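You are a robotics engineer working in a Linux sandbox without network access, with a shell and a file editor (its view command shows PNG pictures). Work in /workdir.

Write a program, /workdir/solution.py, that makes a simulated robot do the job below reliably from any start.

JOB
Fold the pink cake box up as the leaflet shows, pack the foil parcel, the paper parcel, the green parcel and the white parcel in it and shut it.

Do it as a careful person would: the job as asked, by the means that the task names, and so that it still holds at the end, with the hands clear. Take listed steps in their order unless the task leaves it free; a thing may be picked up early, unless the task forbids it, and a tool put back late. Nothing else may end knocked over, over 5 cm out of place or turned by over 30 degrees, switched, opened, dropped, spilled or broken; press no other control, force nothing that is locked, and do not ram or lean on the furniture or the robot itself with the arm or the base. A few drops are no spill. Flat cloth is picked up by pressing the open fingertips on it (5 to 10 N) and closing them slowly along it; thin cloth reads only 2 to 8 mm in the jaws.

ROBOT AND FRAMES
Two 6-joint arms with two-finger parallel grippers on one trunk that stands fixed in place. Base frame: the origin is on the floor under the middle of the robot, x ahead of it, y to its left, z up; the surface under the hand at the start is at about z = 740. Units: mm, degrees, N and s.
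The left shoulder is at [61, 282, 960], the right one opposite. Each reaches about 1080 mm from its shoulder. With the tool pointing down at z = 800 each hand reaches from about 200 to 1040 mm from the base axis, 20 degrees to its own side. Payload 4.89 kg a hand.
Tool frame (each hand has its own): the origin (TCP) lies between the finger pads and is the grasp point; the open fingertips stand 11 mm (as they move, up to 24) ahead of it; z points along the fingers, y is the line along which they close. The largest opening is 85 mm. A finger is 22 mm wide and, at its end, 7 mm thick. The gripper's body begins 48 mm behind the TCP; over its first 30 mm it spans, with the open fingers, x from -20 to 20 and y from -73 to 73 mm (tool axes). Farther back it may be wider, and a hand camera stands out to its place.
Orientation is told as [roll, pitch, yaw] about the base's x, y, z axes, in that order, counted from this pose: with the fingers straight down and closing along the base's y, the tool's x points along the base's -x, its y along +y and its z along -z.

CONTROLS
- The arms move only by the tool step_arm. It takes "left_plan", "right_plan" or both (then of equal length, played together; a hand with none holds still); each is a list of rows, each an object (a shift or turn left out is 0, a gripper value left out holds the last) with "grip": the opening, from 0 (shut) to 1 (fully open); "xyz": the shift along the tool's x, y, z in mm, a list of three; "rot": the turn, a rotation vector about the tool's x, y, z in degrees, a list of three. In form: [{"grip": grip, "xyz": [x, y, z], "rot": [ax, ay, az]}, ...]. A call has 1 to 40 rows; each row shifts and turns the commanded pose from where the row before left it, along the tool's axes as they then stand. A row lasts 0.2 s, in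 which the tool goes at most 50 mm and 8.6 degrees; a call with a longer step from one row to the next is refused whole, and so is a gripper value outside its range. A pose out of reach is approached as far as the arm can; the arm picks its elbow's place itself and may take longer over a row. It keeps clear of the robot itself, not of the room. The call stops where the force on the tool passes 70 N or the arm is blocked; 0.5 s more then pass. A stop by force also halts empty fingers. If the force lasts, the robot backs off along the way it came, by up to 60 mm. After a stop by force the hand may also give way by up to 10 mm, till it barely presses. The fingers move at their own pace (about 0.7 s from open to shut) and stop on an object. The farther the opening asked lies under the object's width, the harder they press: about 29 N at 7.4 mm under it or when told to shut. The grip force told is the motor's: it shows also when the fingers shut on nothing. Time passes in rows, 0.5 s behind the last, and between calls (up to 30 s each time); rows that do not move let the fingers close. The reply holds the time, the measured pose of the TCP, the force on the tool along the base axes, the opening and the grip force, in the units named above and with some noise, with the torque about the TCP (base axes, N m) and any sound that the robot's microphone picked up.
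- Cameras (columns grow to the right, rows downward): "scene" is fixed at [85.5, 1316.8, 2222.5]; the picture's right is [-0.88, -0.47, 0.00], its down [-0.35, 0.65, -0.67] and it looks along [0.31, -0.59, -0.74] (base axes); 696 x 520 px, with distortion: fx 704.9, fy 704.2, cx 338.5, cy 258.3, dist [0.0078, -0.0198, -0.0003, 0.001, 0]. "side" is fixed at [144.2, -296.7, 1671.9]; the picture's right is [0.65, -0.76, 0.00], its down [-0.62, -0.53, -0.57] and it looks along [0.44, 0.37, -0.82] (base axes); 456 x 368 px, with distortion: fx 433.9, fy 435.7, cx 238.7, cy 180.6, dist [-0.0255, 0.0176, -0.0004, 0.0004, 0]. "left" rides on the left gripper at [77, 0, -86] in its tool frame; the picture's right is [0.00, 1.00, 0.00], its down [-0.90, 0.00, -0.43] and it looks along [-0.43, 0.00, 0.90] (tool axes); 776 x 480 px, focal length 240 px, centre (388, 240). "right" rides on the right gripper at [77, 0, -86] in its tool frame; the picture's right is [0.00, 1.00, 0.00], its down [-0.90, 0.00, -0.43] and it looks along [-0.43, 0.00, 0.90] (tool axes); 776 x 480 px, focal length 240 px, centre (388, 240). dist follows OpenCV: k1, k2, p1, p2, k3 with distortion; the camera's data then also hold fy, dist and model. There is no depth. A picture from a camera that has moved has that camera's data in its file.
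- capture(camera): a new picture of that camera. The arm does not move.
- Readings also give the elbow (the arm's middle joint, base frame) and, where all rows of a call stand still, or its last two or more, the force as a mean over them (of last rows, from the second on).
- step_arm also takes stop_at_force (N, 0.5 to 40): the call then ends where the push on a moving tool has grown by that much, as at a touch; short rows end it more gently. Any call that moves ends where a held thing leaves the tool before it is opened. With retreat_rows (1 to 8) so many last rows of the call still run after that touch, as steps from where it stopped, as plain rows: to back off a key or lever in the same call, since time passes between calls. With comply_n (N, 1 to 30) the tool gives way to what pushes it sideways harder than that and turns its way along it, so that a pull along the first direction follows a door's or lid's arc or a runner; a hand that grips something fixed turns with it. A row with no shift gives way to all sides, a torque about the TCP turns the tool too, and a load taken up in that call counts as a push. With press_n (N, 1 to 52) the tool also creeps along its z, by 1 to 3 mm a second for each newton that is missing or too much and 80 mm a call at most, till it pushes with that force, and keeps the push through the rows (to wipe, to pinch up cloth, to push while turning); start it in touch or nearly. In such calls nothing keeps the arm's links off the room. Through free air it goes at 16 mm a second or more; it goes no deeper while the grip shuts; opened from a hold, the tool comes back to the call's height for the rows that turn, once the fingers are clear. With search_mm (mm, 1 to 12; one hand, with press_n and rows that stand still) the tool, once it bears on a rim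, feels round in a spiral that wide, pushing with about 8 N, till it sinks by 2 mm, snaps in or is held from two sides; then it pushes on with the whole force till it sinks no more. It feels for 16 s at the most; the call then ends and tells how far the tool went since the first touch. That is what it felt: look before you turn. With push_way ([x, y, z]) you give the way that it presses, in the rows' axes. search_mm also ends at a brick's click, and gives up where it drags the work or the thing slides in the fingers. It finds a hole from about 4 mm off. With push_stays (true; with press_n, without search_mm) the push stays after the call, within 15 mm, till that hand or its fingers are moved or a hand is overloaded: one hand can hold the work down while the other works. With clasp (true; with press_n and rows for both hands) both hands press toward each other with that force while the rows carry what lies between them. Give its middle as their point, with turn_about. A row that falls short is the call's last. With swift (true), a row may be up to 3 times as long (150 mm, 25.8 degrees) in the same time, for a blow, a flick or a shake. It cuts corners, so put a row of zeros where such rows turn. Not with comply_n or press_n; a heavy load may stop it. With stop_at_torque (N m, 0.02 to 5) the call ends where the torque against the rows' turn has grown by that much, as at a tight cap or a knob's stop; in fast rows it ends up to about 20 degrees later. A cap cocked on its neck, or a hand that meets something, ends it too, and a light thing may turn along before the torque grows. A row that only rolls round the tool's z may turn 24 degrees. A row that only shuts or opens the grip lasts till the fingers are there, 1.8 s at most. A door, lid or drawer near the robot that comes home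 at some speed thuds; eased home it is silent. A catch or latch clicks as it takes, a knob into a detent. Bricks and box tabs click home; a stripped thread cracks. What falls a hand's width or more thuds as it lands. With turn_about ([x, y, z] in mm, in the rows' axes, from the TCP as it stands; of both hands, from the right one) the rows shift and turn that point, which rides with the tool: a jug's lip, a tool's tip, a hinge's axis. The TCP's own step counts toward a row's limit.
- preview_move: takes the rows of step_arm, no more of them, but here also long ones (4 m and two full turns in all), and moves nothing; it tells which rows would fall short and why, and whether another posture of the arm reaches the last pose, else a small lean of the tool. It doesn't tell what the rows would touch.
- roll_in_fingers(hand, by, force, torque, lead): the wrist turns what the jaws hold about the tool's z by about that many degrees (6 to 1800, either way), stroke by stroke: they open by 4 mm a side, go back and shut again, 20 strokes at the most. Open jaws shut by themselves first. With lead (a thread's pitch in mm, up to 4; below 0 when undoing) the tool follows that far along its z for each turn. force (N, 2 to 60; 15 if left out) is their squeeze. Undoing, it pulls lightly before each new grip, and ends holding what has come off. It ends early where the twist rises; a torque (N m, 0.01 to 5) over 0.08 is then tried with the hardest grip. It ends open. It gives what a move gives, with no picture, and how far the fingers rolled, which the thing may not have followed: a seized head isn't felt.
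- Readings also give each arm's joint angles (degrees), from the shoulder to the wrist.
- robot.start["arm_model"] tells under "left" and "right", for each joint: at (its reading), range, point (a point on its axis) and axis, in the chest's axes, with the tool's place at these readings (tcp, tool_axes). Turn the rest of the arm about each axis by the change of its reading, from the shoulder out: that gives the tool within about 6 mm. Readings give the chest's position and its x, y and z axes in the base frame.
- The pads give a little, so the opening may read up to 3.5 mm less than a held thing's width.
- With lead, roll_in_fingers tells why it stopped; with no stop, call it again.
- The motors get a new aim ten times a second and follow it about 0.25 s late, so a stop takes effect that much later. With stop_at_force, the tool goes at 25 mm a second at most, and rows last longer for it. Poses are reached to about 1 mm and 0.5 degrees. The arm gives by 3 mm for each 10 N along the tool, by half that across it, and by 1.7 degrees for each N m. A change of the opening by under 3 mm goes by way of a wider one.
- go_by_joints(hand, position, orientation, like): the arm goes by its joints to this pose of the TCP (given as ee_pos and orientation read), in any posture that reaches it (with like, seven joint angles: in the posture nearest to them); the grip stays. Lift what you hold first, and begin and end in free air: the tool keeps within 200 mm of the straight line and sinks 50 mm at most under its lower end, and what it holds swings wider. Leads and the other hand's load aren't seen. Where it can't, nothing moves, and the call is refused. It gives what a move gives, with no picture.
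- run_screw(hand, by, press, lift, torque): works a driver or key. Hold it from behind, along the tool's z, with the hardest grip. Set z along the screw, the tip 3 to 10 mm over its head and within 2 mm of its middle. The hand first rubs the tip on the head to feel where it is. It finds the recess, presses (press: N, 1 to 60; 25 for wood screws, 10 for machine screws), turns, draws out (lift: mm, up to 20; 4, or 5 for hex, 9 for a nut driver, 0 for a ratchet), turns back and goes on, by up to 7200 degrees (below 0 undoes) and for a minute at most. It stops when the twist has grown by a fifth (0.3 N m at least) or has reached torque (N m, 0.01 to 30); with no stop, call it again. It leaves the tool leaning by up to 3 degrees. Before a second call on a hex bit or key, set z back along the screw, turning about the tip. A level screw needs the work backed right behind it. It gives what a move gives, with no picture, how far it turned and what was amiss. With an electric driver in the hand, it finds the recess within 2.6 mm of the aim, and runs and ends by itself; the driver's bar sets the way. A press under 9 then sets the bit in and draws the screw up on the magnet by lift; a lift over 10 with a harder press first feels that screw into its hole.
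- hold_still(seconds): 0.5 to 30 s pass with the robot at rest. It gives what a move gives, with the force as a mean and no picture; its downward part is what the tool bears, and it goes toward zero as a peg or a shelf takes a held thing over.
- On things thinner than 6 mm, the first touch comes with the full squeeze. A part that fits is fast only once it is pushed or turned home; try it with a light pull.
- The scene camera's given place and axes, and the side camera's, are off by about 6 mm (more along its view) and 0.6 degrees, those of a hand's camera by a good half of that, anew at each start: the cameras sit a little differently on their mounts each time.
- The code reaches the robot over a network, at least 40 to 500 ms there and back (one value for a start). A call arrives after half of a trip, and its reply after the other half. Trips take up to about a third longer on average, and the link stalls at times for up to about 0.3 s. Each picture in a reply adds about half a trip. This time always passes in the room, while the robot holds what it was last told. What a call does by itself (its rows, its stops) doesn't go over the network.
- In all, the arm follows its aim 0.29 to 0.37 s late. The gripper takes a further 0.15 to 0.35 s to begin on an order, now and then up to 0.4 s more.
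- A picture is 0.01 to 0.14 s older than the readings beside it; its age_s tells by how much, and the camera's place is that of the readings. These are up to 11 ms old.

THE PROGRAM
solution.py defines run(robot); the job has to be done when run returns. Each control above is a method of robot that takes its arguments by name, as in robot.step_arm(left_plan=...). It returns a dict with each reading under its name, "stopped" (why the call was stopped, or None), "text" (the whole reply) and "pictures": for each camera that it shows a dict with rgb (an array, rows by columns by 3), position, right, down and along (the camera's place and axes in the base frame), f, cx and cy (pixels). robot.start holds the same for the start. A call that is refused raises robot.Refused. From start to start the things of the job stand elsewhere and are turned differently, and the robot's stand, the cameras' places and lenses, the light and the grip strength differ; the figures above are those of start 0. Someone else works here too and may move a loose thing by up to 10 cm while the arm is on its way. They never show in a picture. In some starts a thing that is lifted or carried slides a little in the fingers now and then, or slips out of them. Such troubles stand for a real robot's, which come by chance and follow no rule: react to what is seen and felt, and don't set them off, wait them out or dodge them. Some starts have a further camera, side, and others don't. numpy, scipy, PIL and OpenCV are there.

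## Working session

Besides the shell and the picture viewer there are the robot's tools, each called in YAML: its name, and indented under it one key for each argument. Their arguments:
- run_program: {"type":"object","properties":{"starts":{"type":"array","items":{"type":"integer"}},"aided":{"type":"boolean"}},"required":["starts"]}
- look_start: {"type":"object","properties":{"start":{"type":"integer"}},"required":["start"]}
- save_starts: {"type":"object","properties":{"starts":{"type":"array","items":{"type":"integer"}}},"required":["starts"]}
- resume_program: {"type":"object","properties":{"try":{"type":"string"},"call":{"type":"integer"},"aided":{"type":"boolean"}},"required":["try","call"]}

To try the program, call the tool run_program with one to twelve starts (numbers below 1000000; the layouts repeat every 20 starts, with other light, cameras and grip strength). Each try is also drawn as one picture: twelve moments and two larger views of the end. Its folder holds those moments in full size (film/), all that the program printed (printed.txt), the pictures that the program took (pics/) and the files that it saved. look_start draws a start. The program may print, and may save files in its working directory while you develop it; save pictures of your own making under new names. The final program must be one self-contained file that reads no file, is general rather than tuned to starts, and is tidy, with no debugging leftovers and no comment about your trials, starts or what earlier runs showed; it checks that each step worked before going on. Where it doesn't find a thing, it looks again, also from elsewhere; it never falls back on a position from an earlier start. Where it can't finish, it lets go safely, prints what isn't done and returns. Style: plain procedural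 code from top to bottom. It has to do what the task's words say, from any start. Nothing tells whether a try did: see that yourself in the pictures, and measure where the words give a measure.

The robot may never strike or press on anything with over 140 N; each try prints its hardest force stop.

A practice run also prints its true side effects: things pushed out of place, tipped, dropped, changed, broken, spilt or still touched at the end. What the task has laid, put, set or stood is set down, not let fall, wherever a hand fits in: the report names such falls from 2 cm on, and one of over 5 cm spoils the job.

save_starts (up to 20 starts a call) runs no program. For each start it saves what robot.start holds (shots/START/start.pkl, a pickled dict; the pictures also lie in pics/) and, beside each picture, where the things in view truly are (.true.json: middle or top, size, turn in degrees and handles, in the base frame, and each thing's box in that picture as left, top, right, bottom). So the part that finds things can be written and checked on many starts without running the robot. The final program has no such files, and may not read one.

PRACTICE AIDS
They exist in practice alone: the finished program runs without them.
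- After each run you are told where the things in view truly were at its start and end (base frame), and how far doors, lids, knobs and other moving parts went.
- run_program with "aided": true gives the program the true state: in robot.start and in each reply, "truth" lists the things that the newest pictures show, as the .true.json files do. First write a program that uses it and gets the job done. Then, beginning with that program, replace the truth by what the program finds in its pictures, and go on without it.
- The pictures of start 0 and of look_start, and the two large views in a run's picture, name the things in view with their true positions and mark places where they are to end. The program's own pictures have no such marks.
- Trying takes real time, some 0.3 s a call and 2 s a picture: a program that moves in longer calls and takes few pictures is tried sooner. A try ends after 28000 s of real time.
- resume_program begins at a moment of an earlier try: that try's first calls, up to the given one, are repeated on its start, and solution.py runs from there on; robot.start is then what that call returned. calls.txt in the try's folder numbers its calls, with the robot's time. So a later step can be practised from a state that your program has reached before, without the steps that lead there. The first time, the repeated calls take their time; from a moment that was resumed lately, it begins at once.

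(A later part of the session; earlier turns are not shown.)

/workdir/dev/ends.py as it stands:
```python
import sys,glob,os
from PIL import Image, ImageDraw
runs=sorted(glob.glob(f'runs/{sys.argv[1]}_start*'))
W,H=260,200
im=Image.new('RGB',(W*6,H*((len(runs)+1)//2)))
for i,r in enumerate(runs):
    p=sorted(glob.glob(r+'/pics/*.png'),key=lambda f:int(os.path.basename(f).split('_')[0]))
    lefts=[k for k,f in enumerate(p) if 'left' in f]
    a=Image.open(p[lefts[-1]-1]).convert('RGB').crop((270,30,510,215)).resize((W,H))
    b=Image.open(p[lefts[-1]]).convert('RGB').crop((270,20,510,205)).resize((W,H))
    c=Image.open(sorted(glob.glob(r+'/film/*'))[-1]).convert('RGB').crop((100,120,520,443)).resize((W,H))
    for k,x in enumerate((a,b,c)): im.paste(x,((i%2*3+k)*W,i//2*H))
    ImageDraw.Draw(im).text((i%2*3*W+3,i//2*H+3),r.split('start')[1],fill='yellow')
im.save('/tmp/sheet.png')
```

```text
truly, parts that move: pink cake box left back ear turns from 90 (shut) to 0 (open) degrees: -0 at the start, -29.2 to 138.9 on the way, 89.6 at the end; pink cake box left lid wing turns from 90 (shut) to 0 (open) degrees: -0 at the start, -0 to 146.2 on the way, 89.1 at the end; pink cake box right lid wing turns from 90 (shut) to 0 (open) degrees: -0.1 at the start, -0.2 to 149.3 on the way, 89.1 at the end; pink cake box left wall top turns from 90 (shut) to 0 (open) degrees: 0 at the start, -0.6 to 90.3 on the way, 86.4 at the end; pink cake box left outer wall turns from 90 (shut) to 0 (open) degrees: -0 at the start, -0.1 to 90.4 on the way, 89.6 at the end; pink cake box left inner wall turns from 90 (shut) to 0 (open) degrees: 0 at the start, 0 to 131.4 on the way, 92.9 at the end; pink cake box lid turns from 90 (shut) to 0 (open) degrees: -0.1 at the start, -54.1 to 90.6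 on the way, 90.6 at the end; pink cake box back wall turns from 90 (shut) to 0 (open) degrees: 0 at the start, -0.1 to 156.3 on the way, 91.2 at the end
The box is folded, packed and shut.

start 149: the program ran to its end; ended at 1441 s after 464 calls; force stops 0; side effects: none; picture: runs/060_start149/film.png
truly, at the start (base frame, mm): pink cake box middle [479.0, 164.0, 741.0], turned -120.0 degrees; foil parcel middle [494.0, -163.0, 754.0], turned -95.0 degrees; pink cake box inside top [482.0, 162.0, 742.0], turned -120.0 degrees; paper parcel middle [556.0, -167.0, 754.0], turned -96.0 degrees; green parcel middle [618.0, -170.0, 754.0], turned -97.0 degrees; white parcel middle [680.0, -174.0, 754.0], turned -98.0 degrees; pink cake box left back ear middle [628.0, 232.0, 741.0], turned to 0.0 degrees (shut 90.0, open 0.0); pink cake box left outer wall middle [547.0, 284.0, 741.0], turned to 0.0 degrees (shut 90.0, open 0.0); pink cake box left wall top middle [564.0, 314.0, 741.0], turned to 0.0 degrees (shut 90.0, open 0.0); pink cake box back wall middle [564.0, 116.0, 741.0], turned to -0.0 degrees (shut 90.0, open 0.0); pink cake box left inner wall middle [581.0, 343.0, 741.0], turned to 0.0 degrees (shut 90.0, open 0.0); pink cake box left lid wing middle [710.0, 173.0, 741.0], turned to 0.0 degrees (shut 90.0, open 0.0); pink cake box left front ear middle [461.0, 327.0, 741.0], turned to -0.0 degrees (shut 90.0, open 0.0); pink cake box lid middle [648.0, 68.0, 741.0], turned to 0.0 degrees (shut 90.0, open 0.0); pink cake box front wall middle [394.0, 212.0, 741.0], turned to 0.0 degrees (shut 90.0, open 0.0); serving tray middle [587.0, -169.0, 745.0], turned -96.0 degrees
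truly, at the end (base frame, mm): pink cake box middle [454.0, 146.0, 741.0], turned -79.0 degrees; foil parcel middle [443.0, 216.0, 752.0], turned -167.0 degrees; pink cake box inside top [458.0, 147.0, 742.0], turned -79.0 degrees; paper parcel middle [472.0, 76.0, 752.0], turned -169.0 degrees; green parcel middle [448.0, 179.0, 752.0], turned -168.0 degrees; white parcel middle [458.0, 128.0, 752.0], turned -168.0 degrees; pink cake box right wall top middle [474.0, 45.0, 805.0], turned to 85.3 degrees (shut 90.0, open 0.0); serving tray middle [587.0, -169.0, 745.0], turned -96.0 degrees; pink cake box right front ear middle [436.0, 37.0, 774.0], turned to 89.6 degrees (shut 90.0, open 0.0); pink cake box right lid wing middle [472.0, 50.0, 778.0], turned to 89.1 degrees (shut 90.0, open 0.0); pink cake box right outer wall middle [475.0, 42.0, 773.0], turned to 89.6 degrees (shut 90.0, open 0.0); pink cake box right inner wall middle [474.0, 47.0, 774.0], turned to 94.1 degrees (shut 90.0, open 0.0); pink cake box right back ear middle [509.0, 52.0, 771.0], turned to 89.6 degrees (shut 90.0, open 0.0); pink cake box lid middle [454.0, 146.0, 803.0], turned to 90.6 degrees (shut 90.0, open 0.0)
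truly, parts that move: pink cake box left back ear turns from 90 (shut) to 0 (open) degrees: 0 at the start, -30.1 to 140 on the way, 89.6 at the end; pink cake box left outer wall turns from 90 (shut) to 0 (open) degrees: 0 at the start, -0.4 to 90.4 on the way, 89.5 at the end; pink cake box left wall top turns from 90 (shut) to 0 (open) degrees: 0 at the start, -0.6 to 91.4 on the way, 87.8 at the end; pink cake box back wall turns from 90 (shut) to 0 (open) degrees: -0 at the start, -0.1 to 156.7 on the way, 91.2 at the end; pink cake box left inner wall turns from 90 (shut) to 0 (open) degrees: 0 at the start, 0 to 130.6 on the way, 91.6 at the end; pink cake box left lid wing turns from 90 (shut) to 0 (open) degrees: 0 at the start, 0 to 151.5 on the way, 90.4 at the end; pink cake box left front ear turns from 90 (shut) to 0 (open) degrees: -0 at the start, -19.3 to 141.3 on the way, 89.6 at the end; pink cake box lid turns from 90 (shut) to 0 (open) degrees: 0 at the start, -55.3 to 90.6 on the way, 90.6 at the end
The box is folded, packed and shut.

start 140: the program ran to its end; ended at 1394 s after 460 calls; force stops 0; side effects: none; picture: runs/060_start140/film.png
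truly, at the start (base frame, mm): pink cake box middle [616.0, 230.0, 741.0], turned -99.0 degrees; foil parcel middle [575.0, -91.0, 754.0], turned 163.0 degrees; pink cake box inside top [620.0, 230.0, 742.0], turned -99.0 degrees; paper parcel middle [559.0, -150.0, 754.0], turned 162.0 degrees; green parcel middle [542.0, -210.0, 754.0], turned 161.0 degrees; white parcel middle [526.0, -270.0, 754.0], turned 160.0 degrees; pink cake box front wall middle [519.0, 245.0, 741.0], turned to 0.0 degrees (shut 90.0, open 0.0); pink cake box left front ear middle [541.0, 376.0, 741.0], turned to -0.0 degrees (shut 90.0, open 0.0); pink cake box left outer wall middle [637.0, 367.0, 741.0], turned to 0.0 degrees (shut 90.0, open 0.0); pink cake box right front ear middle [500.0, 113.0, 741.0], turned to -0.0 degrees (shut 90.0, open 0.0); pink cake box left wall top middle [642.0, 401.0, 741.0], turned to 0.0 degrees (shut 90.0, open 0.0); pink cake box back wall middle [713.0, 215.0, 741.0], turned to -0.0 degrees (shut 90.0, open 0.0); pink cake box right outer wall middle [595.0, 94.0, 741.0], turned to 0.0 degrees (shut 90.0, open 0.0); pink cake box left inner wall middle [647.0, 434.0, 741.0], turned to 0.0 degrees (shut 90.0, open 0.0); pink cake box left back ear middle [731.0, 347.0, 741.0], turned to 0.0 degrees (shut 90.0, open 0.0); pink cake box right wall top middle [590.0, 60.0, 741.0], turned to 0.0 degrees (shut 90.0, open 0.0)
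truly, at the end (base frame, mm): pink cake box middle [471.0, 160.0, 741.0], turned -79.0 degrees; foil parcel middle [459.0, 232.0, 752.0], turned -168.0 degrees; pink cake box inside top [475.0, 161.0, 742.0], turned -79.0 degrees; paper parcel middle [489.0, 91.0, 752.0], turned -170.0 degrees; green parcel middle [468.0, 197.0, 752.0], turned -168.0 degrees; white parcel middle [479.0, 144.0, 752.0], turned -169.0 degrees; serving tray middle [550.0, -180.0, 745.0], turned 162.0 degrees; pink cake box right wall top middle [491.0, 58.0, 805.0], turned to 84.7 degrees (shut 90.0, open 0.0); pink cake box right front ear middle [452.0, 51.0, 774.0], turned to 89.6 degrees (shut 90.0, open 0.0); pink cake box right outer wall middle [491.0, 56.0, 773.0], turned to 89.6 degrees (shut 90.0, open 0.0); pink cake box right lid wing middle [488.0, 64.0, 778.0], turned to 90.3 degrees (shut 90.0, open 0.0); pink cake box right inner wall middle [490.0, 61.0, 774.0], turned to 94.6 degrees (shut 90.0, open 0.0); pink cake box right back ear middle [526.0, 65.0, 771.0], turned to 89.6 degrees (shut 90.0, open 0.0)
truly, parts that move: pink cake box front wall turns from 90 (shut) to 0 (open) degrees: 0 at the start, 0 to 149 on the way, 84.5 at the end; pink cake box left front ear turns from 90 (shut) to 0 (open) degrees: -0 at the start, -19.3 to 141.1 on the way, 89.6 at the end; pink cake box left outer wall turns from 90 (shut) to 0 (open) degrees: 0 at the start, -0.1 to 90.4 on the way, 89.6 at the end; pink cake box right front ear turns from 90 (shut) to 0 (open) degrees: -0 at the start, -19.3 to 144 on the way, 89.6 at the end; pink cake box left wall top turns from 90 (shut) to 0 (open) degrees: 0 at the start, -0.5 to 88.6 on the way, 84.2 at the end; pink cake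 box back wall turns from 90 (shut) to 0 (open) degrees: -0 at the start, -0.1 to 154.6 on the way, 91.2 at the end; pink cake box right outer wall turns from 90 (shut) to 0 (open) degrees: 0 at the start, -0.1 to 90.4 on the way, 89.6 at the end; pink cake box left inner wall turns from 90 (shut) to 0 (open) degrees: 0 at the start, 0 to 130.7 on the way, 95.1 at the end
The box is folded, packed and shut.

start 141: the program ran to its end; ended at 1489 s after 467 calls; force stops 0; side effects: none; picture: runs/060_start141/film.png
truly, at the start (base frame, mm): pink cake box middle [466.0, 247.0, 741.0], turned -35.0 degrees; foil parcel middle [748.0, -115.0, 754.0], turned 95.0 degrees; pink cake box inside top [468.0, 251.0, 742.0], turned -35.0 degrees; paper parcel middle [687.0, -122.0, 754.0], turned 94.0 degrees; green parcel middle [625.0, -129.0, 754.0], turned 93.0 degrees; white parcel middle [564.0, -136.0, 754.0], turned 92.0 degrees; pink cake box back wall middle [523.0, 327.0, 741.0], turned to -0.0 degrees (shut 90.0, open 0.0); pink cake box right back ear middle [631.0, 249.0, 741.0], turned to 0.0 degrees (shut 90.0, open 0.0); pink cake box right outer wall middle [579.0, 167.0, 741.0], turned to 0.0 degrees (shut 90.0, open 0.0); serving tray middle [656.0, -125.0, 745.0], turned 94.0 degrees; pink cake box right wall top middle [606.0, 147.0, 741.0], turned to 0.0 degrees (shut 90.0, open 0.0); pink cake box lid middle [579.0, 406.0, 741.0], turned to 0.0 degrees (shut 90.0, open 0.0); pink cake box front wall middle [409.0, 168.0, 741.0], turned to 0.0 degrees (shut 90.0, open 0.0); pink cake box right lid wing middle [680.0, 337.0, 741.0], turned to 0.0 degrees (shut 90.0, open 0.0); pink cake box right inner wall middle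 [634.0, 128.0, 741.0], turned to 0.0 degrees (shut 90.0, open 0.0); pink cake box right front ear middle [518.0, 91.0, 741.0], turned to -0.0 degrees (shut 90.0, open 0.0)
truly, at the end (base frame, mm): pink cake box middle [454.0, 150.0, 741.0], turned -79.0 degrees; foil parcel middle [443.0, 224.0, 752.0], turned 12.0 degrees; pink cake box inside top [458.0, 151.0, 742.0], turned -79.0 degrees; paper parcel middle [473.0, 77.0, 752.0], turned 10.0 degrees; green parcel middle [452.0, 188.0, 752.0], turned 12.0 degrees; white parcel middle [461.0, 133.0, 752.0], turned 11.0 degrees; pink cake box right wall top middle [474.0, 48.0, 805.0], turned to 85.6 degrees (shut 90.0, open 0.0); pink cake box right front ear middle [436.0, 41.0, 774.0], turned to 89.6 degrees (shut 90.0, open 0.0); pink cake box right lid wing middle [471.0, 54.0, 778.0], turned to 89.1 degrees (shut 90.0, open 0.0); pink cake box right outer wall middle [474.0, 46.0, 773.0], turned to 89.6 degrees (shut 90.0, open 0.0); pink cake box right inner wall middle [473.0, 51.0, 774.0], turned to 93.7 degrees (shut 90.0, open 0.0); pink cake box right back ear middle [509.0, 55.0, 771.0], turned to 89.6 degrees (shut 90.0, open 0.0); serving tray middle [656.0, -125.0, 745.0], turned 94.0 degrees; pink cake box lid middle [454.0, 150.0, 803.0], turned to 90.6 degrees (shut 90.0, open 0.0)
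truly, parts that move: pink cake box back wall turns from 90 (shut) to 0 (open) degrees: -0 at the start, -0.1 to 155.2 on the way, 91.2 at the end; pink cake box right back ear turns from 90 (shut) to 0 (open) degrees: 0 at the start, -49.5 to 137 on the way, 89.6 at the end; pink cake box right outer wall turns from 90 (shut) to 0 (open) degrees: 0 at the start, -0.4 to 90.4 on the way, 89.6 at the end; pink cake box right wall top turns from 90 (shut) to 0 (open) degrees: 0 at the start, -0.6 to 91.2 on the way, 85.6 at the end; pink cake box lid turns from 90 (shut) to 0 (open) degrees: 0 at the start, -53.5 to 90.6 on the way, 90.6 at the end; pink cake box front wall turns from 90 (shut) to 0 (open) degrees: 0 at the start, 0 to 149.1 on the way, 84.9 at the end; pink cake box right lid wing turns from 90 (shut) to 0 (open) degrees: 0 at the start, 0 to 147.8 on the way, 89.1 at the end; pink cake box right inner wall turns from 90 (shut) to 0 (open) degrees: 0 at the start, 0 to 125.1 on the way, 93.7 at the end
The box is folded, packed and shut.

start 142: the program ran to its end; ended at 1484 s after 482 calls; force stops 0; side effects: none; picture: runs/060_start142/film.png
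truly, at the start (base frame, mm): pink cake box middle [435.0, 213.0, 741.0], turned -115.0 degrees; foil parcel middle [418.0, -214.0, 754.0], turned -55.0 degrees; pink cake box inside top [439.0, 211.0, 742.0], turned -115.0 degrees; paper parcel middle [468.0, -176.0, 754.0], turned -56.0 degrees; green parcel middle [518.0, -139.0, 754.0], turned -57.0 degrees; white parcel middle [567.0, -102.0, 754.0], turned -58.0 degrees; serving tray middle [493.0, -158.0, 745.0], turned -56.0 degrees; pink cake box left lid wing middle [665.0, 239.0, 741.0], turned to 0.0 degrees (shut 90.0, open 0.0); pink cake box left back ear middle [579.0, 292.0, 741.0], turned to 0.0 degrees (shut 90.0, open 0.0); pink cake box lid middle [612.0, 130.0, 741.0], turned to 0.0 degrees (shut 90.0, open 0.0); pink cake box back wall middle [524.0, 171.0, 741.0], turned to -0.0 degrees (shut 90.0, open 0.0); pink cake box left outer wall middle [494.0, 338.0, 741.0], turned to 0.0 degrees (shut 90.0, open 0.0); pink cake box tuck flap middle [697.0, 90.0, 741.0], turned to -0.0 degrees (shut 90.0, open 0.0); pink cake box left wall top middle [508.0, 369.0, 741.0], turned to 0.0 degrees (shut 90.0, open 0.0); pink cake box left inner wall middle [523.0, 399.0, 741.0], turned to 0.0 degrees (shut 90.0, open 0.0); pink cake box right lid wing middle [562.0, 19.0, 741.0], turned to 0.0 degrees (shut 90.0, open 0.0)
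truly, at the end (base frame, mm): pink cake box middle [454.0, 155.0, 741.0], turned -79.0 degrees; foil parcel middle [441.0, 225.0, 752.0], turned 12.0 degrees; pink cake box inside top [458.0, 155.0, 742.0], turned -79.0 degrees; paper parcel middle [471.0, 86.0, 752.0], turned 10.0 degrees; green parcel middle [449.0, 191.0, 752.0], turned 12.0 degrees; white parcel middle [464.0, 140.0, 752.0], turned 11.0 degrees; serving tray middle [493.0, -158.0, 745.0], turned -56.0 degrees; pink cake box right wall top middle [473.0, 53.0, 805.0], turned to 82.0 degrees (shut 90.0, open 0.0); pink cake box right front ear middle [434.0, 45.0, 774.0], turned to 89.6 degrees (shut 90.0, open 0.0); pink cake box right lid wing middle [470.0, 58.0, 778.0], turned to 89.1 degrees (shut 90.0, open 0.0); pink cake box right outer wall middle [473.0, 50.0, 773.0], turned to 89.6 degrees (shut 90.0, open 0.0); pink cake box right inner wall middle [472.0, 55.0, 774.0], turned to 97.3 degrees (shut 90.0, open 0.0); pink cake box right back ear middle [508.0, 59.0, 771.0], turned to 89.6 degrees (shut 90.0, open 0.0); pink cake box lid middle [454.0, 154.0, 803.0], turned to 90.6 degrees (shut 90.0, open 0.0)
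truly, parts that move: pink cake box left lid wing turns from 90 (shut) to 0 (open) degrees: 0 at the start, 0 to 146.8 on the way, 89.1 at the end; pink cake box left back ear turns from 90 (shut) to 0 (open) degrees: 0 at the start, -30 to 137.6 on the way, 89.6 at the end; pink cake box lid turns from 90 (shut) to 0 (open) degrees: 0 at the start, -53.9 to 90.6 on the way, 90.6 at the end; pink cake box back wall turns from 90 (shut) to 0 (open) degrees: -0 at the start, -0.1 to 156.6 on the way, 91.2 at the end; pink cake box left outer wall turns from 90 (shut) to 0 (open) degrees: 0 at the start, -0.1 to 90.4 on the way, 89.6 at the end; pink cake box tuck flap turns from 90 (shut) to 0 (open) degrees: -0 at the start, -11.8 to 114.5 on the way, 88.9 at the end; pink cake box left wall top turns from 90 (shut) to 0 (open) degrees: 0 at the start, -0.6 to 89 on the way, 85 at the end; pink cake box left inner wall turns from 90 (shut) to 0 (open) degrees: 0 at the start, 0 to 130 on the way, 94.1 at the end
The box is folded, packed and shut.

start 143: the program ran to its end; ended at 1487 s after 483 calls; force stops 0; side effects: none; picture: runs/060_start143/film.png
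truly, at the start (base frame, mm): pink cake box middle [491.0, 273.0, 741.0], turned -84.0 degrees; foil parcel middle [670.0, -20.0, 754.0], turned 171.0 degrees; pink cake box inside top [495.0, 274.0, 742.0], turned -84.0 degrees; paper parcel middle [662.0, -82.0, 754.0], turned 170.0 degrees; green parcel middle [655.0, -143.0, 754.0], turned 169.0 degrees; white parcel middle [648.0, -205.0, 754.0], turned 168.0 degrees; pink cake box back wall middle [588.0, 284.0, 741.0], turned to -0.0 degrees (shut 90.0, open 0.0); pink cake box lid middle [684.0, 295.0, 741.0], turned to 0.0 degrees (shut 90.0, open 0.0); pink cake box left back ear middle [572.0, 416.0, 741.0], turned to 0.0 degrees (shut 90.0, open 0.0); pink cake box left lid wing middle [673.0, 416.0, 741.0], turned to 0.0 degrees (shut 90.0, open 0.0); serving tray middle [658.0, -112.0, 745.0], turned 170.0 degrees; pink cake box left outer wall middle [475.0, 411.0, 741.0], turned to 0.0 degrees (shut 90.0, open 0.0); pink cake box tuck flap middle [778.0, 305.0, 741.0], turned to -0.0 degrees (shut 90.0, open 0.0); pink cake box right back ear middle [601.0, 152.0, 741.0], turned to 0.0 degrees (shut 90.0, open 0.0); pink cake box right lid wing middle [700.0, 174.0, 741.0], turned to 0.0 degrees (shut 90.0, open 0.0); pink cake box left wall top middle [472.0, 445.0, 741.0], turned to 0.0 degrees (shut 90.0, open 0.0)
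truly, at the end (base frame, mm): pink cake box middle [456.0, 153.0, 741.0], turned -78.0 degrees; foil parcel middle [444.0, 221.0, 752.0], turned -167.0 degrees; pink cake box inside top [460.0, 153.0, 742.0], turned -78.0 degrees; paper parcel middle [476.0, 83.0, 752.0], turned -168.0 degrees; green parcel middle [450.0, 187.0, 752.0], turned -167.0 degrees; white parcel middle [463.0, 134.0, 752.0], turned -167.0 degrees; pink cake box right wall top middle [478.0, 51.0, 805.0], turned to 85.8 degrees (shut 90.0, open 0.0); pink cake box right front ear middle [439.0, 43.0, 774.0], turned to 89.6 degrees (shut 90.0, open 0.0); pink cake box right outer wall middle [478.0, 49.0, 773.0], turned to 89.6 degrees (shut 90.0, open 0.0); pink cake box right lid wing middle [475.0, 57.0, 778.0], turned to 89.9 degrees (shut 90.0, open 0.0); pink cake box right inner wall middle [477.0, 54.0, 774.0], turned to 93.6 degrees (shut 90.0, open 0.0); pink cake box right back ear middle [513.0, 58.0, 771.0], turned to 89.6 degrees (shut 90.0, open 0.0); serving tray middle [658.0, -112.0, 745.0], turned 170.0 degrees; red tea towel middle [458.0, -452.0, 758.0], its own corners [[450.0, -553.0, 741.0], [399.0, -440.0, 743.0], [418.0, -353.0, 745.0], [564.0, -444.0, 741.0]], 21% lying open; pink cake box lid middle [456.0, 152.0, 803.0], turned to 90.6 degrees (shut 90.0, open 0.0)
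truly, parts that move: pink cake box back wall turns from 90 (shut) to 0 (open) degrees: -0 at the start, -0.1 to 156.9 on the way, 91.2 at the end; pink cake box lid turns from 90 (shut) to 0 (open) degrees: 0 at the start, -56.8 to 90.6 on the way, 90.6 at the end; pink cake box left back ear turns from 90 (shut) to 0 (open) degrees: 0 at the start, -30.5 to 140 on the way, 89.6 at the end; pink cake box left lid wing turns from 90 (shut) to 0 (open) degrees: 0 at the start, 0 to 148.4 on the way, 89.1 at the end; pink cake box left outer wall turns from 90 (shut) to 0 (open) degrees: 0 at the start, -0.1 to 90.4 on the way, 89.6 at the end; pink cake box tuck flap turns from 90 (shut) to 0 (open) degrees: -0 at the start, -18.8 to 114.6 on the way, 88.9 at the end; pink cake box right back ear turns from 90 (shut) to 0 (open) degrees: 0 at the start, -56 to 138.1 on the way, 89.6 at the end; pink cake box right lid wing turns from 90 (shut) to 0 (open) degrees: 0 at the start, 0 to 150.8 on the way, 89.9 at the end
While trying to pack the white parcel: the right hand was stopped: stopped in row 9 (right hand): the held thing left the tool; the commanded pose is now the measured one
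The box is folded, packed and shut.

start 144: the program ran to its end; ended at 1469 s after 463 calls; force stops 0; side effects: none; picture: runs/060_start144/film.png
truly, at the start (base frame, mm): pink cake box middle [575.0, 193.0, 741.0], turned -113.0 degrees; foil parcel middle [546.0, -113.0, 754.0], turned -142.0 degrees; pink cake box inside top [579.0, 192.0, 742.0], turned -113.0 degrees; paper parcel middle [586.0, -160.0, 754.0], turned -143.0 degrees; green parcel middle [626.0, -208.0, 754.0], turned -144.0 degrees; white parcel middle [665.0, -255.0, 754.0], turned -145.0 degrees; pink cake box left back ear middle [717.0, 277.0, 741.0], turned to 0.0 degrees (shut 90.0, open 0.0); pink cake box left outer wall middle [630.0, 320.0, 741.0], turned to 0.0 degrees (shut 90.0, open 0.0); pink cake box left wall top middle [644.0, 351.0, 741.0], turned to 0.0 degrees (shut 90.0, open 0.0); pink cake box left inner wall middle [657.0, 382.0, 741.0], turned to 0.0 degrees (shut 90.0, open 0.0); pink cake box back wall middle [665.0, 154.0, 741.0], turned to -0.0 degrees (shut 90.0, open 0.0); pink cake box left lid wing middle [805.0, 227.0, 741.0], turned to 0.0 degrees (shut 90.0, open 0.0); pink cake box lid middle [754.0, 116.0, 741.0], turned to 0.0 degrees (shut 90.0, open 0.0); pink cake box left front ear middle [540.0, 354.0, 741.0], turned to -0.0 degrees (shut 90.0, open 0.0); pink cake box front wall middle [486.0, 232.0, 741.0], turned to 0.0 degrees (shut 90.0, open 0.0); blue dish cloth middle [690.0, -497.0, 759.0], its own corners [[785.0, -558.0, 743.0], [738.0, -466.0, 742.0], [653.0, -406.0, 741.0], [649.0, -608.0, 742.0]], 26% lying open
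truly, at the end (base frame, mm): pink cake box middle [452.0, 157.0, 741.0], turned -79.0 degrees; foil parcel middle [442.0, 228.0, 752.0], turned -168.0 degrees; pink cake box inside top [456.0, 158.0, 742.0], turned -79.0 degrees; paper parcel middle [470.0, 89.0, 752.0], turned -170.0 degrees; green parcel middle [451.0, 193.0, 752.0], turned -168.0 degrees; white parcel middle [460.0, 142.0, 752.0], turned -169.0 degrees; pink cake box right wall top middle [472.0, 55.0, 805.0], turned to 84.9 degrees (shut 90.0, open 0.0); serving tray middle [605.0, -184.0, 745.0], turned -143.0 degrees; pink cake box right front ear middle [433.0, 48.0, 774.0], turned to 89.6 degrees (shut 90.0, open 0.0); pink cake box right outer wall middle [472.0, 53.0, 773.0], turned to 89.6 degrees (shut 90.0, open 0.0); pink cake box right lid wing middle [469.0, 61.0, 778.0], turned to 89.9 degrees (shut 90.0, open 0.0); pink cake box right inner wall middle [471.0, 58.0, 774.0], turned to 94.5 degrees (shut 90.0, open 0.0); pink cake box right back ear middle [507.0, 62.0, 771.0], turned to 89.6 degrees (shut 90.0, open 0.0)
truly, parts that move: pink cake box left back ear turns from 90 (shut) to 0 (open) degrees: 0 at the start, -24.6 to 138.8 on the way, 89.6 at the end; pink cake box left outer wall turns from 90 (shut) to 0 (open) degrees: 0 at the start, -0.1 to 90.4 on the way, 89.6 at the end; pink cake box left wall top turns from 90 (shut) to 0 (open) degrees: 0 at the start, -0.6 to 89.3 on the way, 85.2 at the end; pink cake box left inner wall turns from 90 (shut) to 0 (open) degrees: 0 at the start, 0 to 130.1 on the way, 94 at the end; pink cake box back wall turns from 90 (shut) to 0 (open) degrees: -0 at the start, -0.1 to 154.5 on the way, 91.2 at the end; pink cake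 box left lid wing turns from 90 (shut) to 0 (open) degrees: 0 at the start, 0 to 151.1 on the way, 90.1 at the end; pink cake box lid turns from 90 (shut) to 0 (open) degrees: 0 at the start, -53.3 to 90.6 on the way, 90.6 at the end; pink cake box left front ear turns from 90 (shut) to 0 (open) degrees: -0 at the start, -18.9 to 142.6 on the way, 89.6 at the end
The box is folded, packed and shut.

start 145: the program ran to its end; ended at 1459 s after 467 calls; force stops 0; side effects: none; picture: runs/060_start145/film.png
truly, at the start (base frame, mm): pink cake box middle [451.0, 199.0, 741.0], turned -91.0 degrees; foil parcel middle [746.0, -232.0, 754.0], turned 65.0 degrees; pink cake box inside top [455.0, 199.0, 742.0], turned -91.0 degrees; paper parcel middle [689.0, -208.0, 754.0], turned 64.0 degrees; green parcel middle [632.0, -183.0, 754.0], turned 63.0 degrees; white parcel middle [575.0, -158.0, 754.0], turned 62.0 degrees; pink cake box lid middle [646.0, 196.0, 741.0], turned to 0.0 degrees (shut 90.0, open 0.0); pink cake box back wall middle [549.0, 198.0, 741.0], turned to -0.0 degrees (shut 90.0, open 0.0); pink cake box right lid wing middle [646.0, 74.0, 741.0], turned to 0.0 degrees (shut 90.0, open 0.0); pink cake box tuck flap middle [740.0, 194.0, 741.0], turned to -0.0 degrees (shut 90.0, open 0.0); pink cake box right back ear middle [546.0, 65.0, 741.0], turned to 0.0 degrees (shut 90.0, open 0.0); pink cake box left lid wing middle [650.0, 318.0, 741.0], turned to 0.0 degrees (shut 90.0, open 0.0); pink cake box left back ear middle [550.0, 331.0, 741.0], turned to 0.0 degrees (shut 90.0, open 0.0); blue dish cloth middle [640.0, -497.0, 759.0], its own corners [[735.0, -558.0, 743.0], [688.0, -466.0, 742.0], [603.0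, -406.0, 741.0], [599.0, -608.0, 742.0]], 26% lying open; serving tray middle [660.0, -195.0, 745.0], turned 64.0 degrees; pink cake box right outer wall middle [449.0, 61.0, 741.0], turned to 0.0 degrees (shut 90.0, open 0.0)
truly, at the end (base frame, mm): pink cake box middle [455.0, 150.0, 741.0], turned -80.0 degrees; foil parcel middle [446.0, 220.0, 752.0], turned 12.0 degrees; pink cake box inside top [459.0, 150.0, 742.0], turned -80.0 degrees; paper parcel middle [472.0, 80.0, 752.0], turned 10.0 degrees; green parcel middle [449.0, 184.0, 752.0], turned 12.0 degrees; white parcel middle [461.0, 133.0, 752.0], turned 11.0 degrees; pink cake box right wall top middle [474.0, 48.0, 805.0], turned to 83.7 degrees (shut 90.0, open 0.0); pink cake box right front ear middle [435.0, 41.0, 774.0], turned to 89.6 degrees (shut 90.0, open 0.0); pink cake box right lid wing middle [471.0, 53.0, 778.0], turned to 89.1 degrees (shut 90.0, open 0.0); pink cake box right outer wall middle [474.0, 45.0, 773.0], turned to 89.6 degrees (shut 90.0, open 0.0); pink cake box right inner wall middle [473.0, 50.0, 774.0], turned to 95.6 degrees (shut 90.0, open 0.0); pink cake box right back ear middle [509.0, 54.0, 771.0], turned to 89.6 degrees (shut 90.0, open 0.0); serving tray middle [660.0, -195.0, 745.0], turned 64.0 degrees; pink cake box lid middle [455.0, 150.0, 803.0], turned to 90.6 degrees (shut 90.0, open 0.0)
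truly, parts that move: pink cake box lid turns from 90 (shut) to 0 (open) degrees: 0 at the start, -54.4 to 90.6 on the way, 90.6 at the end; pink cake box back wall turns from 90 (shut) to 0 (open) degrees: -0 at the start, -0.1 to 155.9 on the way, 91.2 at the end; pink cake box right lid wing turns from 90 (shut) to 0 (open) degrees: 0 at the start, 0 to 145.3 on the way, 89.1 at the end; pink cake box tuck flap turns from 90 (shut) to 0 (open) degrees: -0 at the start, -7 to 111 on the way, 88.9 at the end; pink cake box right back ear turns from 90 (shut) to 0 (open) degrees: 0 at the start, -52.1 to 138.6 on the way, 89.6 at the end; pink cake box left lid wing turns from 90 (shut) to 0 (open) degrees: 0 at the start, 0 to 145.3 on the way, 89.1 at the end; pink cake box left back ear turns from 90 (shut) to 0 (open) degrees: 0 at the start, -28.1 to 139.8 on the way, 89.6 at the end; pink cake box right outer wall turns from 90 (shut) to 0 (open) degrees: 0 at the start, -0.3 to 90.4 on the way, 89.6 at the end
The box is folded, packed and shut.

start 146: the program ran to its end; ended at 1440 s after 476 calls; force stops 0; side effects: none; picture: runs/060_start146/film.png
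truly, at the start (base frame, mm): pink cake box middle [550.0, 264.0, 741.0], turned -74.0 degrees; foil parcel middle [712.0, -103.0, 754.0], turned 132.0 degrees; pink cake box inside top [554.0, 265.0, 742.0], turned -74.0 degrees; paper parcel middle [668.0, -146.0, 754.0], turned 131.0 degrees; green parcel middle [623.0, -189.0, 754.0], turned 130.0 degrees; white parcel middle [578.0, -232.0, 754.0], turned 129.0 degrees; pink cake box right outer wall middle [589.0, 132.0, 741.0], turned to 0.0 degrees (shut 90.0, open 0.0); pink cake box right wall top middle [599.0, 99.0, 741.0], turned to 0.0 degrees (shut 90.0, open 0.0); pink cake box back wall middle [645.0, 291.0, 741.0], turned to -0.0 degrees (shut 90.0, open 0.0); pink cake box right back ear middle [680.0, 163.0, 741.0], turned to 0.0 degrees (shut 90.0, open 0.0); pink cake box front wall middle [457.0, 237.0, 741.0], turned to 0.0 degrees (shut 90.0, open 0.0); pink cake box right front ear middle [495.0, 109.0, 741.0], turned to -0.0 degrees (shut 90.0, open 0.0); pink cake box right inner wall middle [608.0, 66.0, 741.0], turned to 0.0 degrees (shut 90.0, open 0.0); serving tray middle [645.0, -167.0, 745.0], turned 131.0 degrees; pink cake box right lid wing middle [774.0, 202.0, 741.0], turned to 0.0 degrees (shut 90.0, open 0.0); pink cake box lid middle [738.0, 319.0, 741.0], turned to 0.0 degrees (shut 90.0, open 0.0)
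truly, at the end (base frame, mm): pink cake box middle [461.0, 155.0, 741.0], turned -77.0 degrees; foil parcel middle [446.0, 222.0, 752.0], turned -165.0 degrees; pink cake box inside top [465.0, 156.0, 742.0], turned -77.0 degrees; paper parcel middle [481.0, 84.0, 752.0], turned -168.0 degrees; green parcel middle [454.0, 188.0, 752.0], turned -165.0 degrees; white parcel middle [469.0, 138.0, 752.0], turned -167.0 degrees; pink cake box right wall top middle [485.0, 54.0, 805.0], turned to 82.1 degrees (shut 90.0, open 0.0); pink cake box right front ear middle [447.0, 45.0, 774.0], turned to 89.6 degrees (shut 90.0, open 0.0); pink cake box right lid wing middle [482.0, 59.0, 778.0], turned to 89.1 degrees (shut 90.0, open 0.0); pink cake box right outer wall middle [486.0, 52.0, 773.0], turned to 89.6 degrees (shut 90.0, open 0.0); pink cake box right inner wall middle [484.0, 57.0, 774.0], turned to 97.2 degrees (shut 90.0, open 0.0); serving tray middle [645.0, -167.0, 745.0], turned 131.0 degrees; pink cake box right back ear middle [520.0, 63.0, 771.0], turned to 89.6 degrees (shut 90.0, open 0.0); pink cake box lid middle [461.0, 155.0, 803.0], turned to 90.6 degrees (shut 90.0, open 0.0)
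truly, parts that move: pink cake box right outer wall turns from 90 (shut) to 0 (open) degrees: 0 at the start, -0.2 to 90.4 on the way, 89.6 at the end; pink cake box right wall top turns from 90 (shut) to 0 (open) degrees: 0 at the start, -0.6 to 87.9 on the way, 82.1 at the end; pink cake box back wall turns from 90 (shut) to 0 (open) degrees: -0 at the start, -0.1 to 158.3 on the way, 91.2 at the end; pink cake box right back ear turns from 90 (shut) to 0 (open) degrees: 0 at the start, -60.9 to 141.1 on the way, 89.6 at the end; pink cake box front wall turns from 90 (shut) to 0 (open) degrees: 0 at the start, 0 to 148.8 on the way, 84.6 at the end; pink cake box right front ear turns from 90 (shut) to 0 (open) degrees: -0 at the start, -18.9 to 142.7 on the way, 89.6 at the end; pink cake box right inner wall turns from 90 (shut) to 0 (open) degrees: 0 at the start, 0 to 125.2 on the way, 97.2 at the end; pink cake box right lid wing turns from 90 (shut) to 0 (open) degrees: 0 at the start, 0 to 146.4 on the way, 89.1 at the end
While trying to pack the white parcel: the right hand was stopped: stopped in row 4 (right hand): the held thing left the tool; the commanded pose is now the measured one
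The box is folded, packed and shut.

start 147: the program ran to its end; ended at 1442 s after 461 calls; force stops 0; side effects: none; picture: runs/060_start147/film.png
truly, at the start (base frame, mm): pink cake box middle [567.0, 245.0, 741.0], turned 8.0 degrees; foil parcel middle [554.0, -30.0, 754.0], turned 179.0 degrees; pink cake box inside top [566.0, 249.0, 742.0], turned 8.0 degrees; paper parcel middle [555.0, -92.0, 754.0], turned 178.0 degrees; green parcel middle [556.0, -154.0, 754.0], turned 177.0 degrees; white parcel middle [558.0, -216.0, 754.0], turned 176.0 degrees; pink cake box front wall middle [581.0, 149.0, 741.0], turned to 0.0 degrees (shut 90.0, open 0.0); serving tray middle [555.0, -123.0, 745.0], turned 178.0 degrees; pink cake box back wall middle [552.0, 342.0, 741.0], turned to -0.0 degrees (shut 90.0, open 0.0); pink cake box right outer wall middle [703.0, 265.0, 741.0], turned to 0.0 degrees (shut 90.0, open 0.0); pink cake box right front ear middle [712.0, 169.0, 741.0], turned to -0.0 degrees (shut 90.0, open 0.0); pink cake box left outer wall middle [430.0, 225.0, 741.0], turned to 0.0 degrees (shut 90.0, open 0.0); pink cake box right wall top middle [737.0, 270.0, 741.0], turned to 0.0 degrees (shut 90.0, open 0.0); pink cake box right back ear middle [684.0, 360.0, 741.0], turned to 0.0 degrees (shut 90.0, open 0.0); blue dish cloth middle [640.0, -398.0, 759.0], its own corners [[735.0, -459.0, 743.0], [688.0, -367.0, 742.0], [603.0, -307.0, 741.0], [598.0, -508.0, 742.0]], 26% lying open; pink cake box left front ear middle [449.0, 130.0, 741.0], turned to -0.0 degrees (shut 90.0, open 0.0)
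truly, at the end (base frame, mm): pink cake box middle [455.0, 149.0, 741.0], turned -80.0 degrees; pink cake box inside top [459.0, 150.0, 742.0], turned -80.0 degrees; paper parcel middle [474.0, 79.0, 752.0], turned -170.0 degrees; green parcel middle [453.0, 185.0, 752.0], turned -168.0 degrees; white parcel middle [461.0, 132.0, 752.0], turned -169.0 degrees; pink cake box right wall top middle [474.0, 47.0, 805.0], turned to 85.1 degrees (shut 90.0, open 0.0); serving tray middle [555.0, -123.0, 745.0], turned 178.0 degrees; pink cake box right front ear middle [435.0, 40.0, 774.0], turned to 89.6 degrees (shut 90.0, open 0.0); pink cake box right lid wing middle [471.0, 53.0, 778.0], turned to 89.6 degrees (shut 90.0, open 0.0); pink cake box right outer wall middle [474.0, 45.0, 773.0], turned to 89.6 degrees (shut 90.0, open 0.0); pink cake box right inner wall middle [473.0, 50.0, 774.0], turned to 94.3 degrees (shut 90.0, open 0.0); red tea towel middle [408.0, -402.0, 758.0], its own corners [[400.0, -503.0, 741.0], [349.0, -390.0, 743.0], [368.0, -303.0, 745.0], [514.0, -394.0, 741.0]], 21% lying open; pink cake box right back ear middle [509.0, 54.0, 771.0], turned to 89.6 degrees (shut 90.0, open 0.0); pink cake box lid middle [455.0, 149.0, 803.0], turned to 90.6 degrees (shut 90.0, open 0.0); cake box leaflet middle [795.0, 615.0, 873.0], turned -74.0 degrees
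truly, parts that move: pink cake box front wall turns from 90 (shut) to 0 (open) degrees: 0 at the start, 0 to 148.6 on the way, 84.8 at the end; pink cake box back wall turns from 90 (shut) to 0 (open) degrees: -0 at the start, -0.1 to 155.3 on the way, 91.2 at the end; pink cake box right outer wall turns from 90 (shut) to 0 (open) degrees: 0 at the start, -0.3 to 90.3 on the way, 89.6 at the end; pink cake box right front ear turns from 90 (shut) to 0 (open) degrees: -0 at the start, -18.3 to 145.7 on the way, 89.6 at the end; pink cake box left outer wall turns from 90 (shut) to 0 (open) degrees: 0 at the start, -0.1 to 90.6 on the way, 89.6 at the end; pink cake box right wall top turns from 90 (shut) to 0 (open) degrees: 0 at the start, -0.6 to 91 on the way, 85.1 at the end; pink cake box right back ear turns from 90 (shut) to 0 (open) degrees: 0 at the start, -49.9 to 139.3 on the way, 89.6 at the end; pink cake box left front ear turns from 90 (shut) to 0 (open) degrees: -0 at the start, -18.3 to 141.2 on the way, 89.6 at the end
The box is folded, packed and shut.
```

```bash
cd /workdir && ls && python3 dev/ends.py 060; wc -l solution.py; diff <(cat solution.py) <(cat solution.py) && ls -la /tmp/sheet.png
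```

```text
B
L
__pycache__
dev
mk
pics
runs
shots
solution.py
src
start0
1391 solution.py
-rw-r--r-- 1 agent agent 2240796 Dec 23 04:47 /tmp/sheet.png
```

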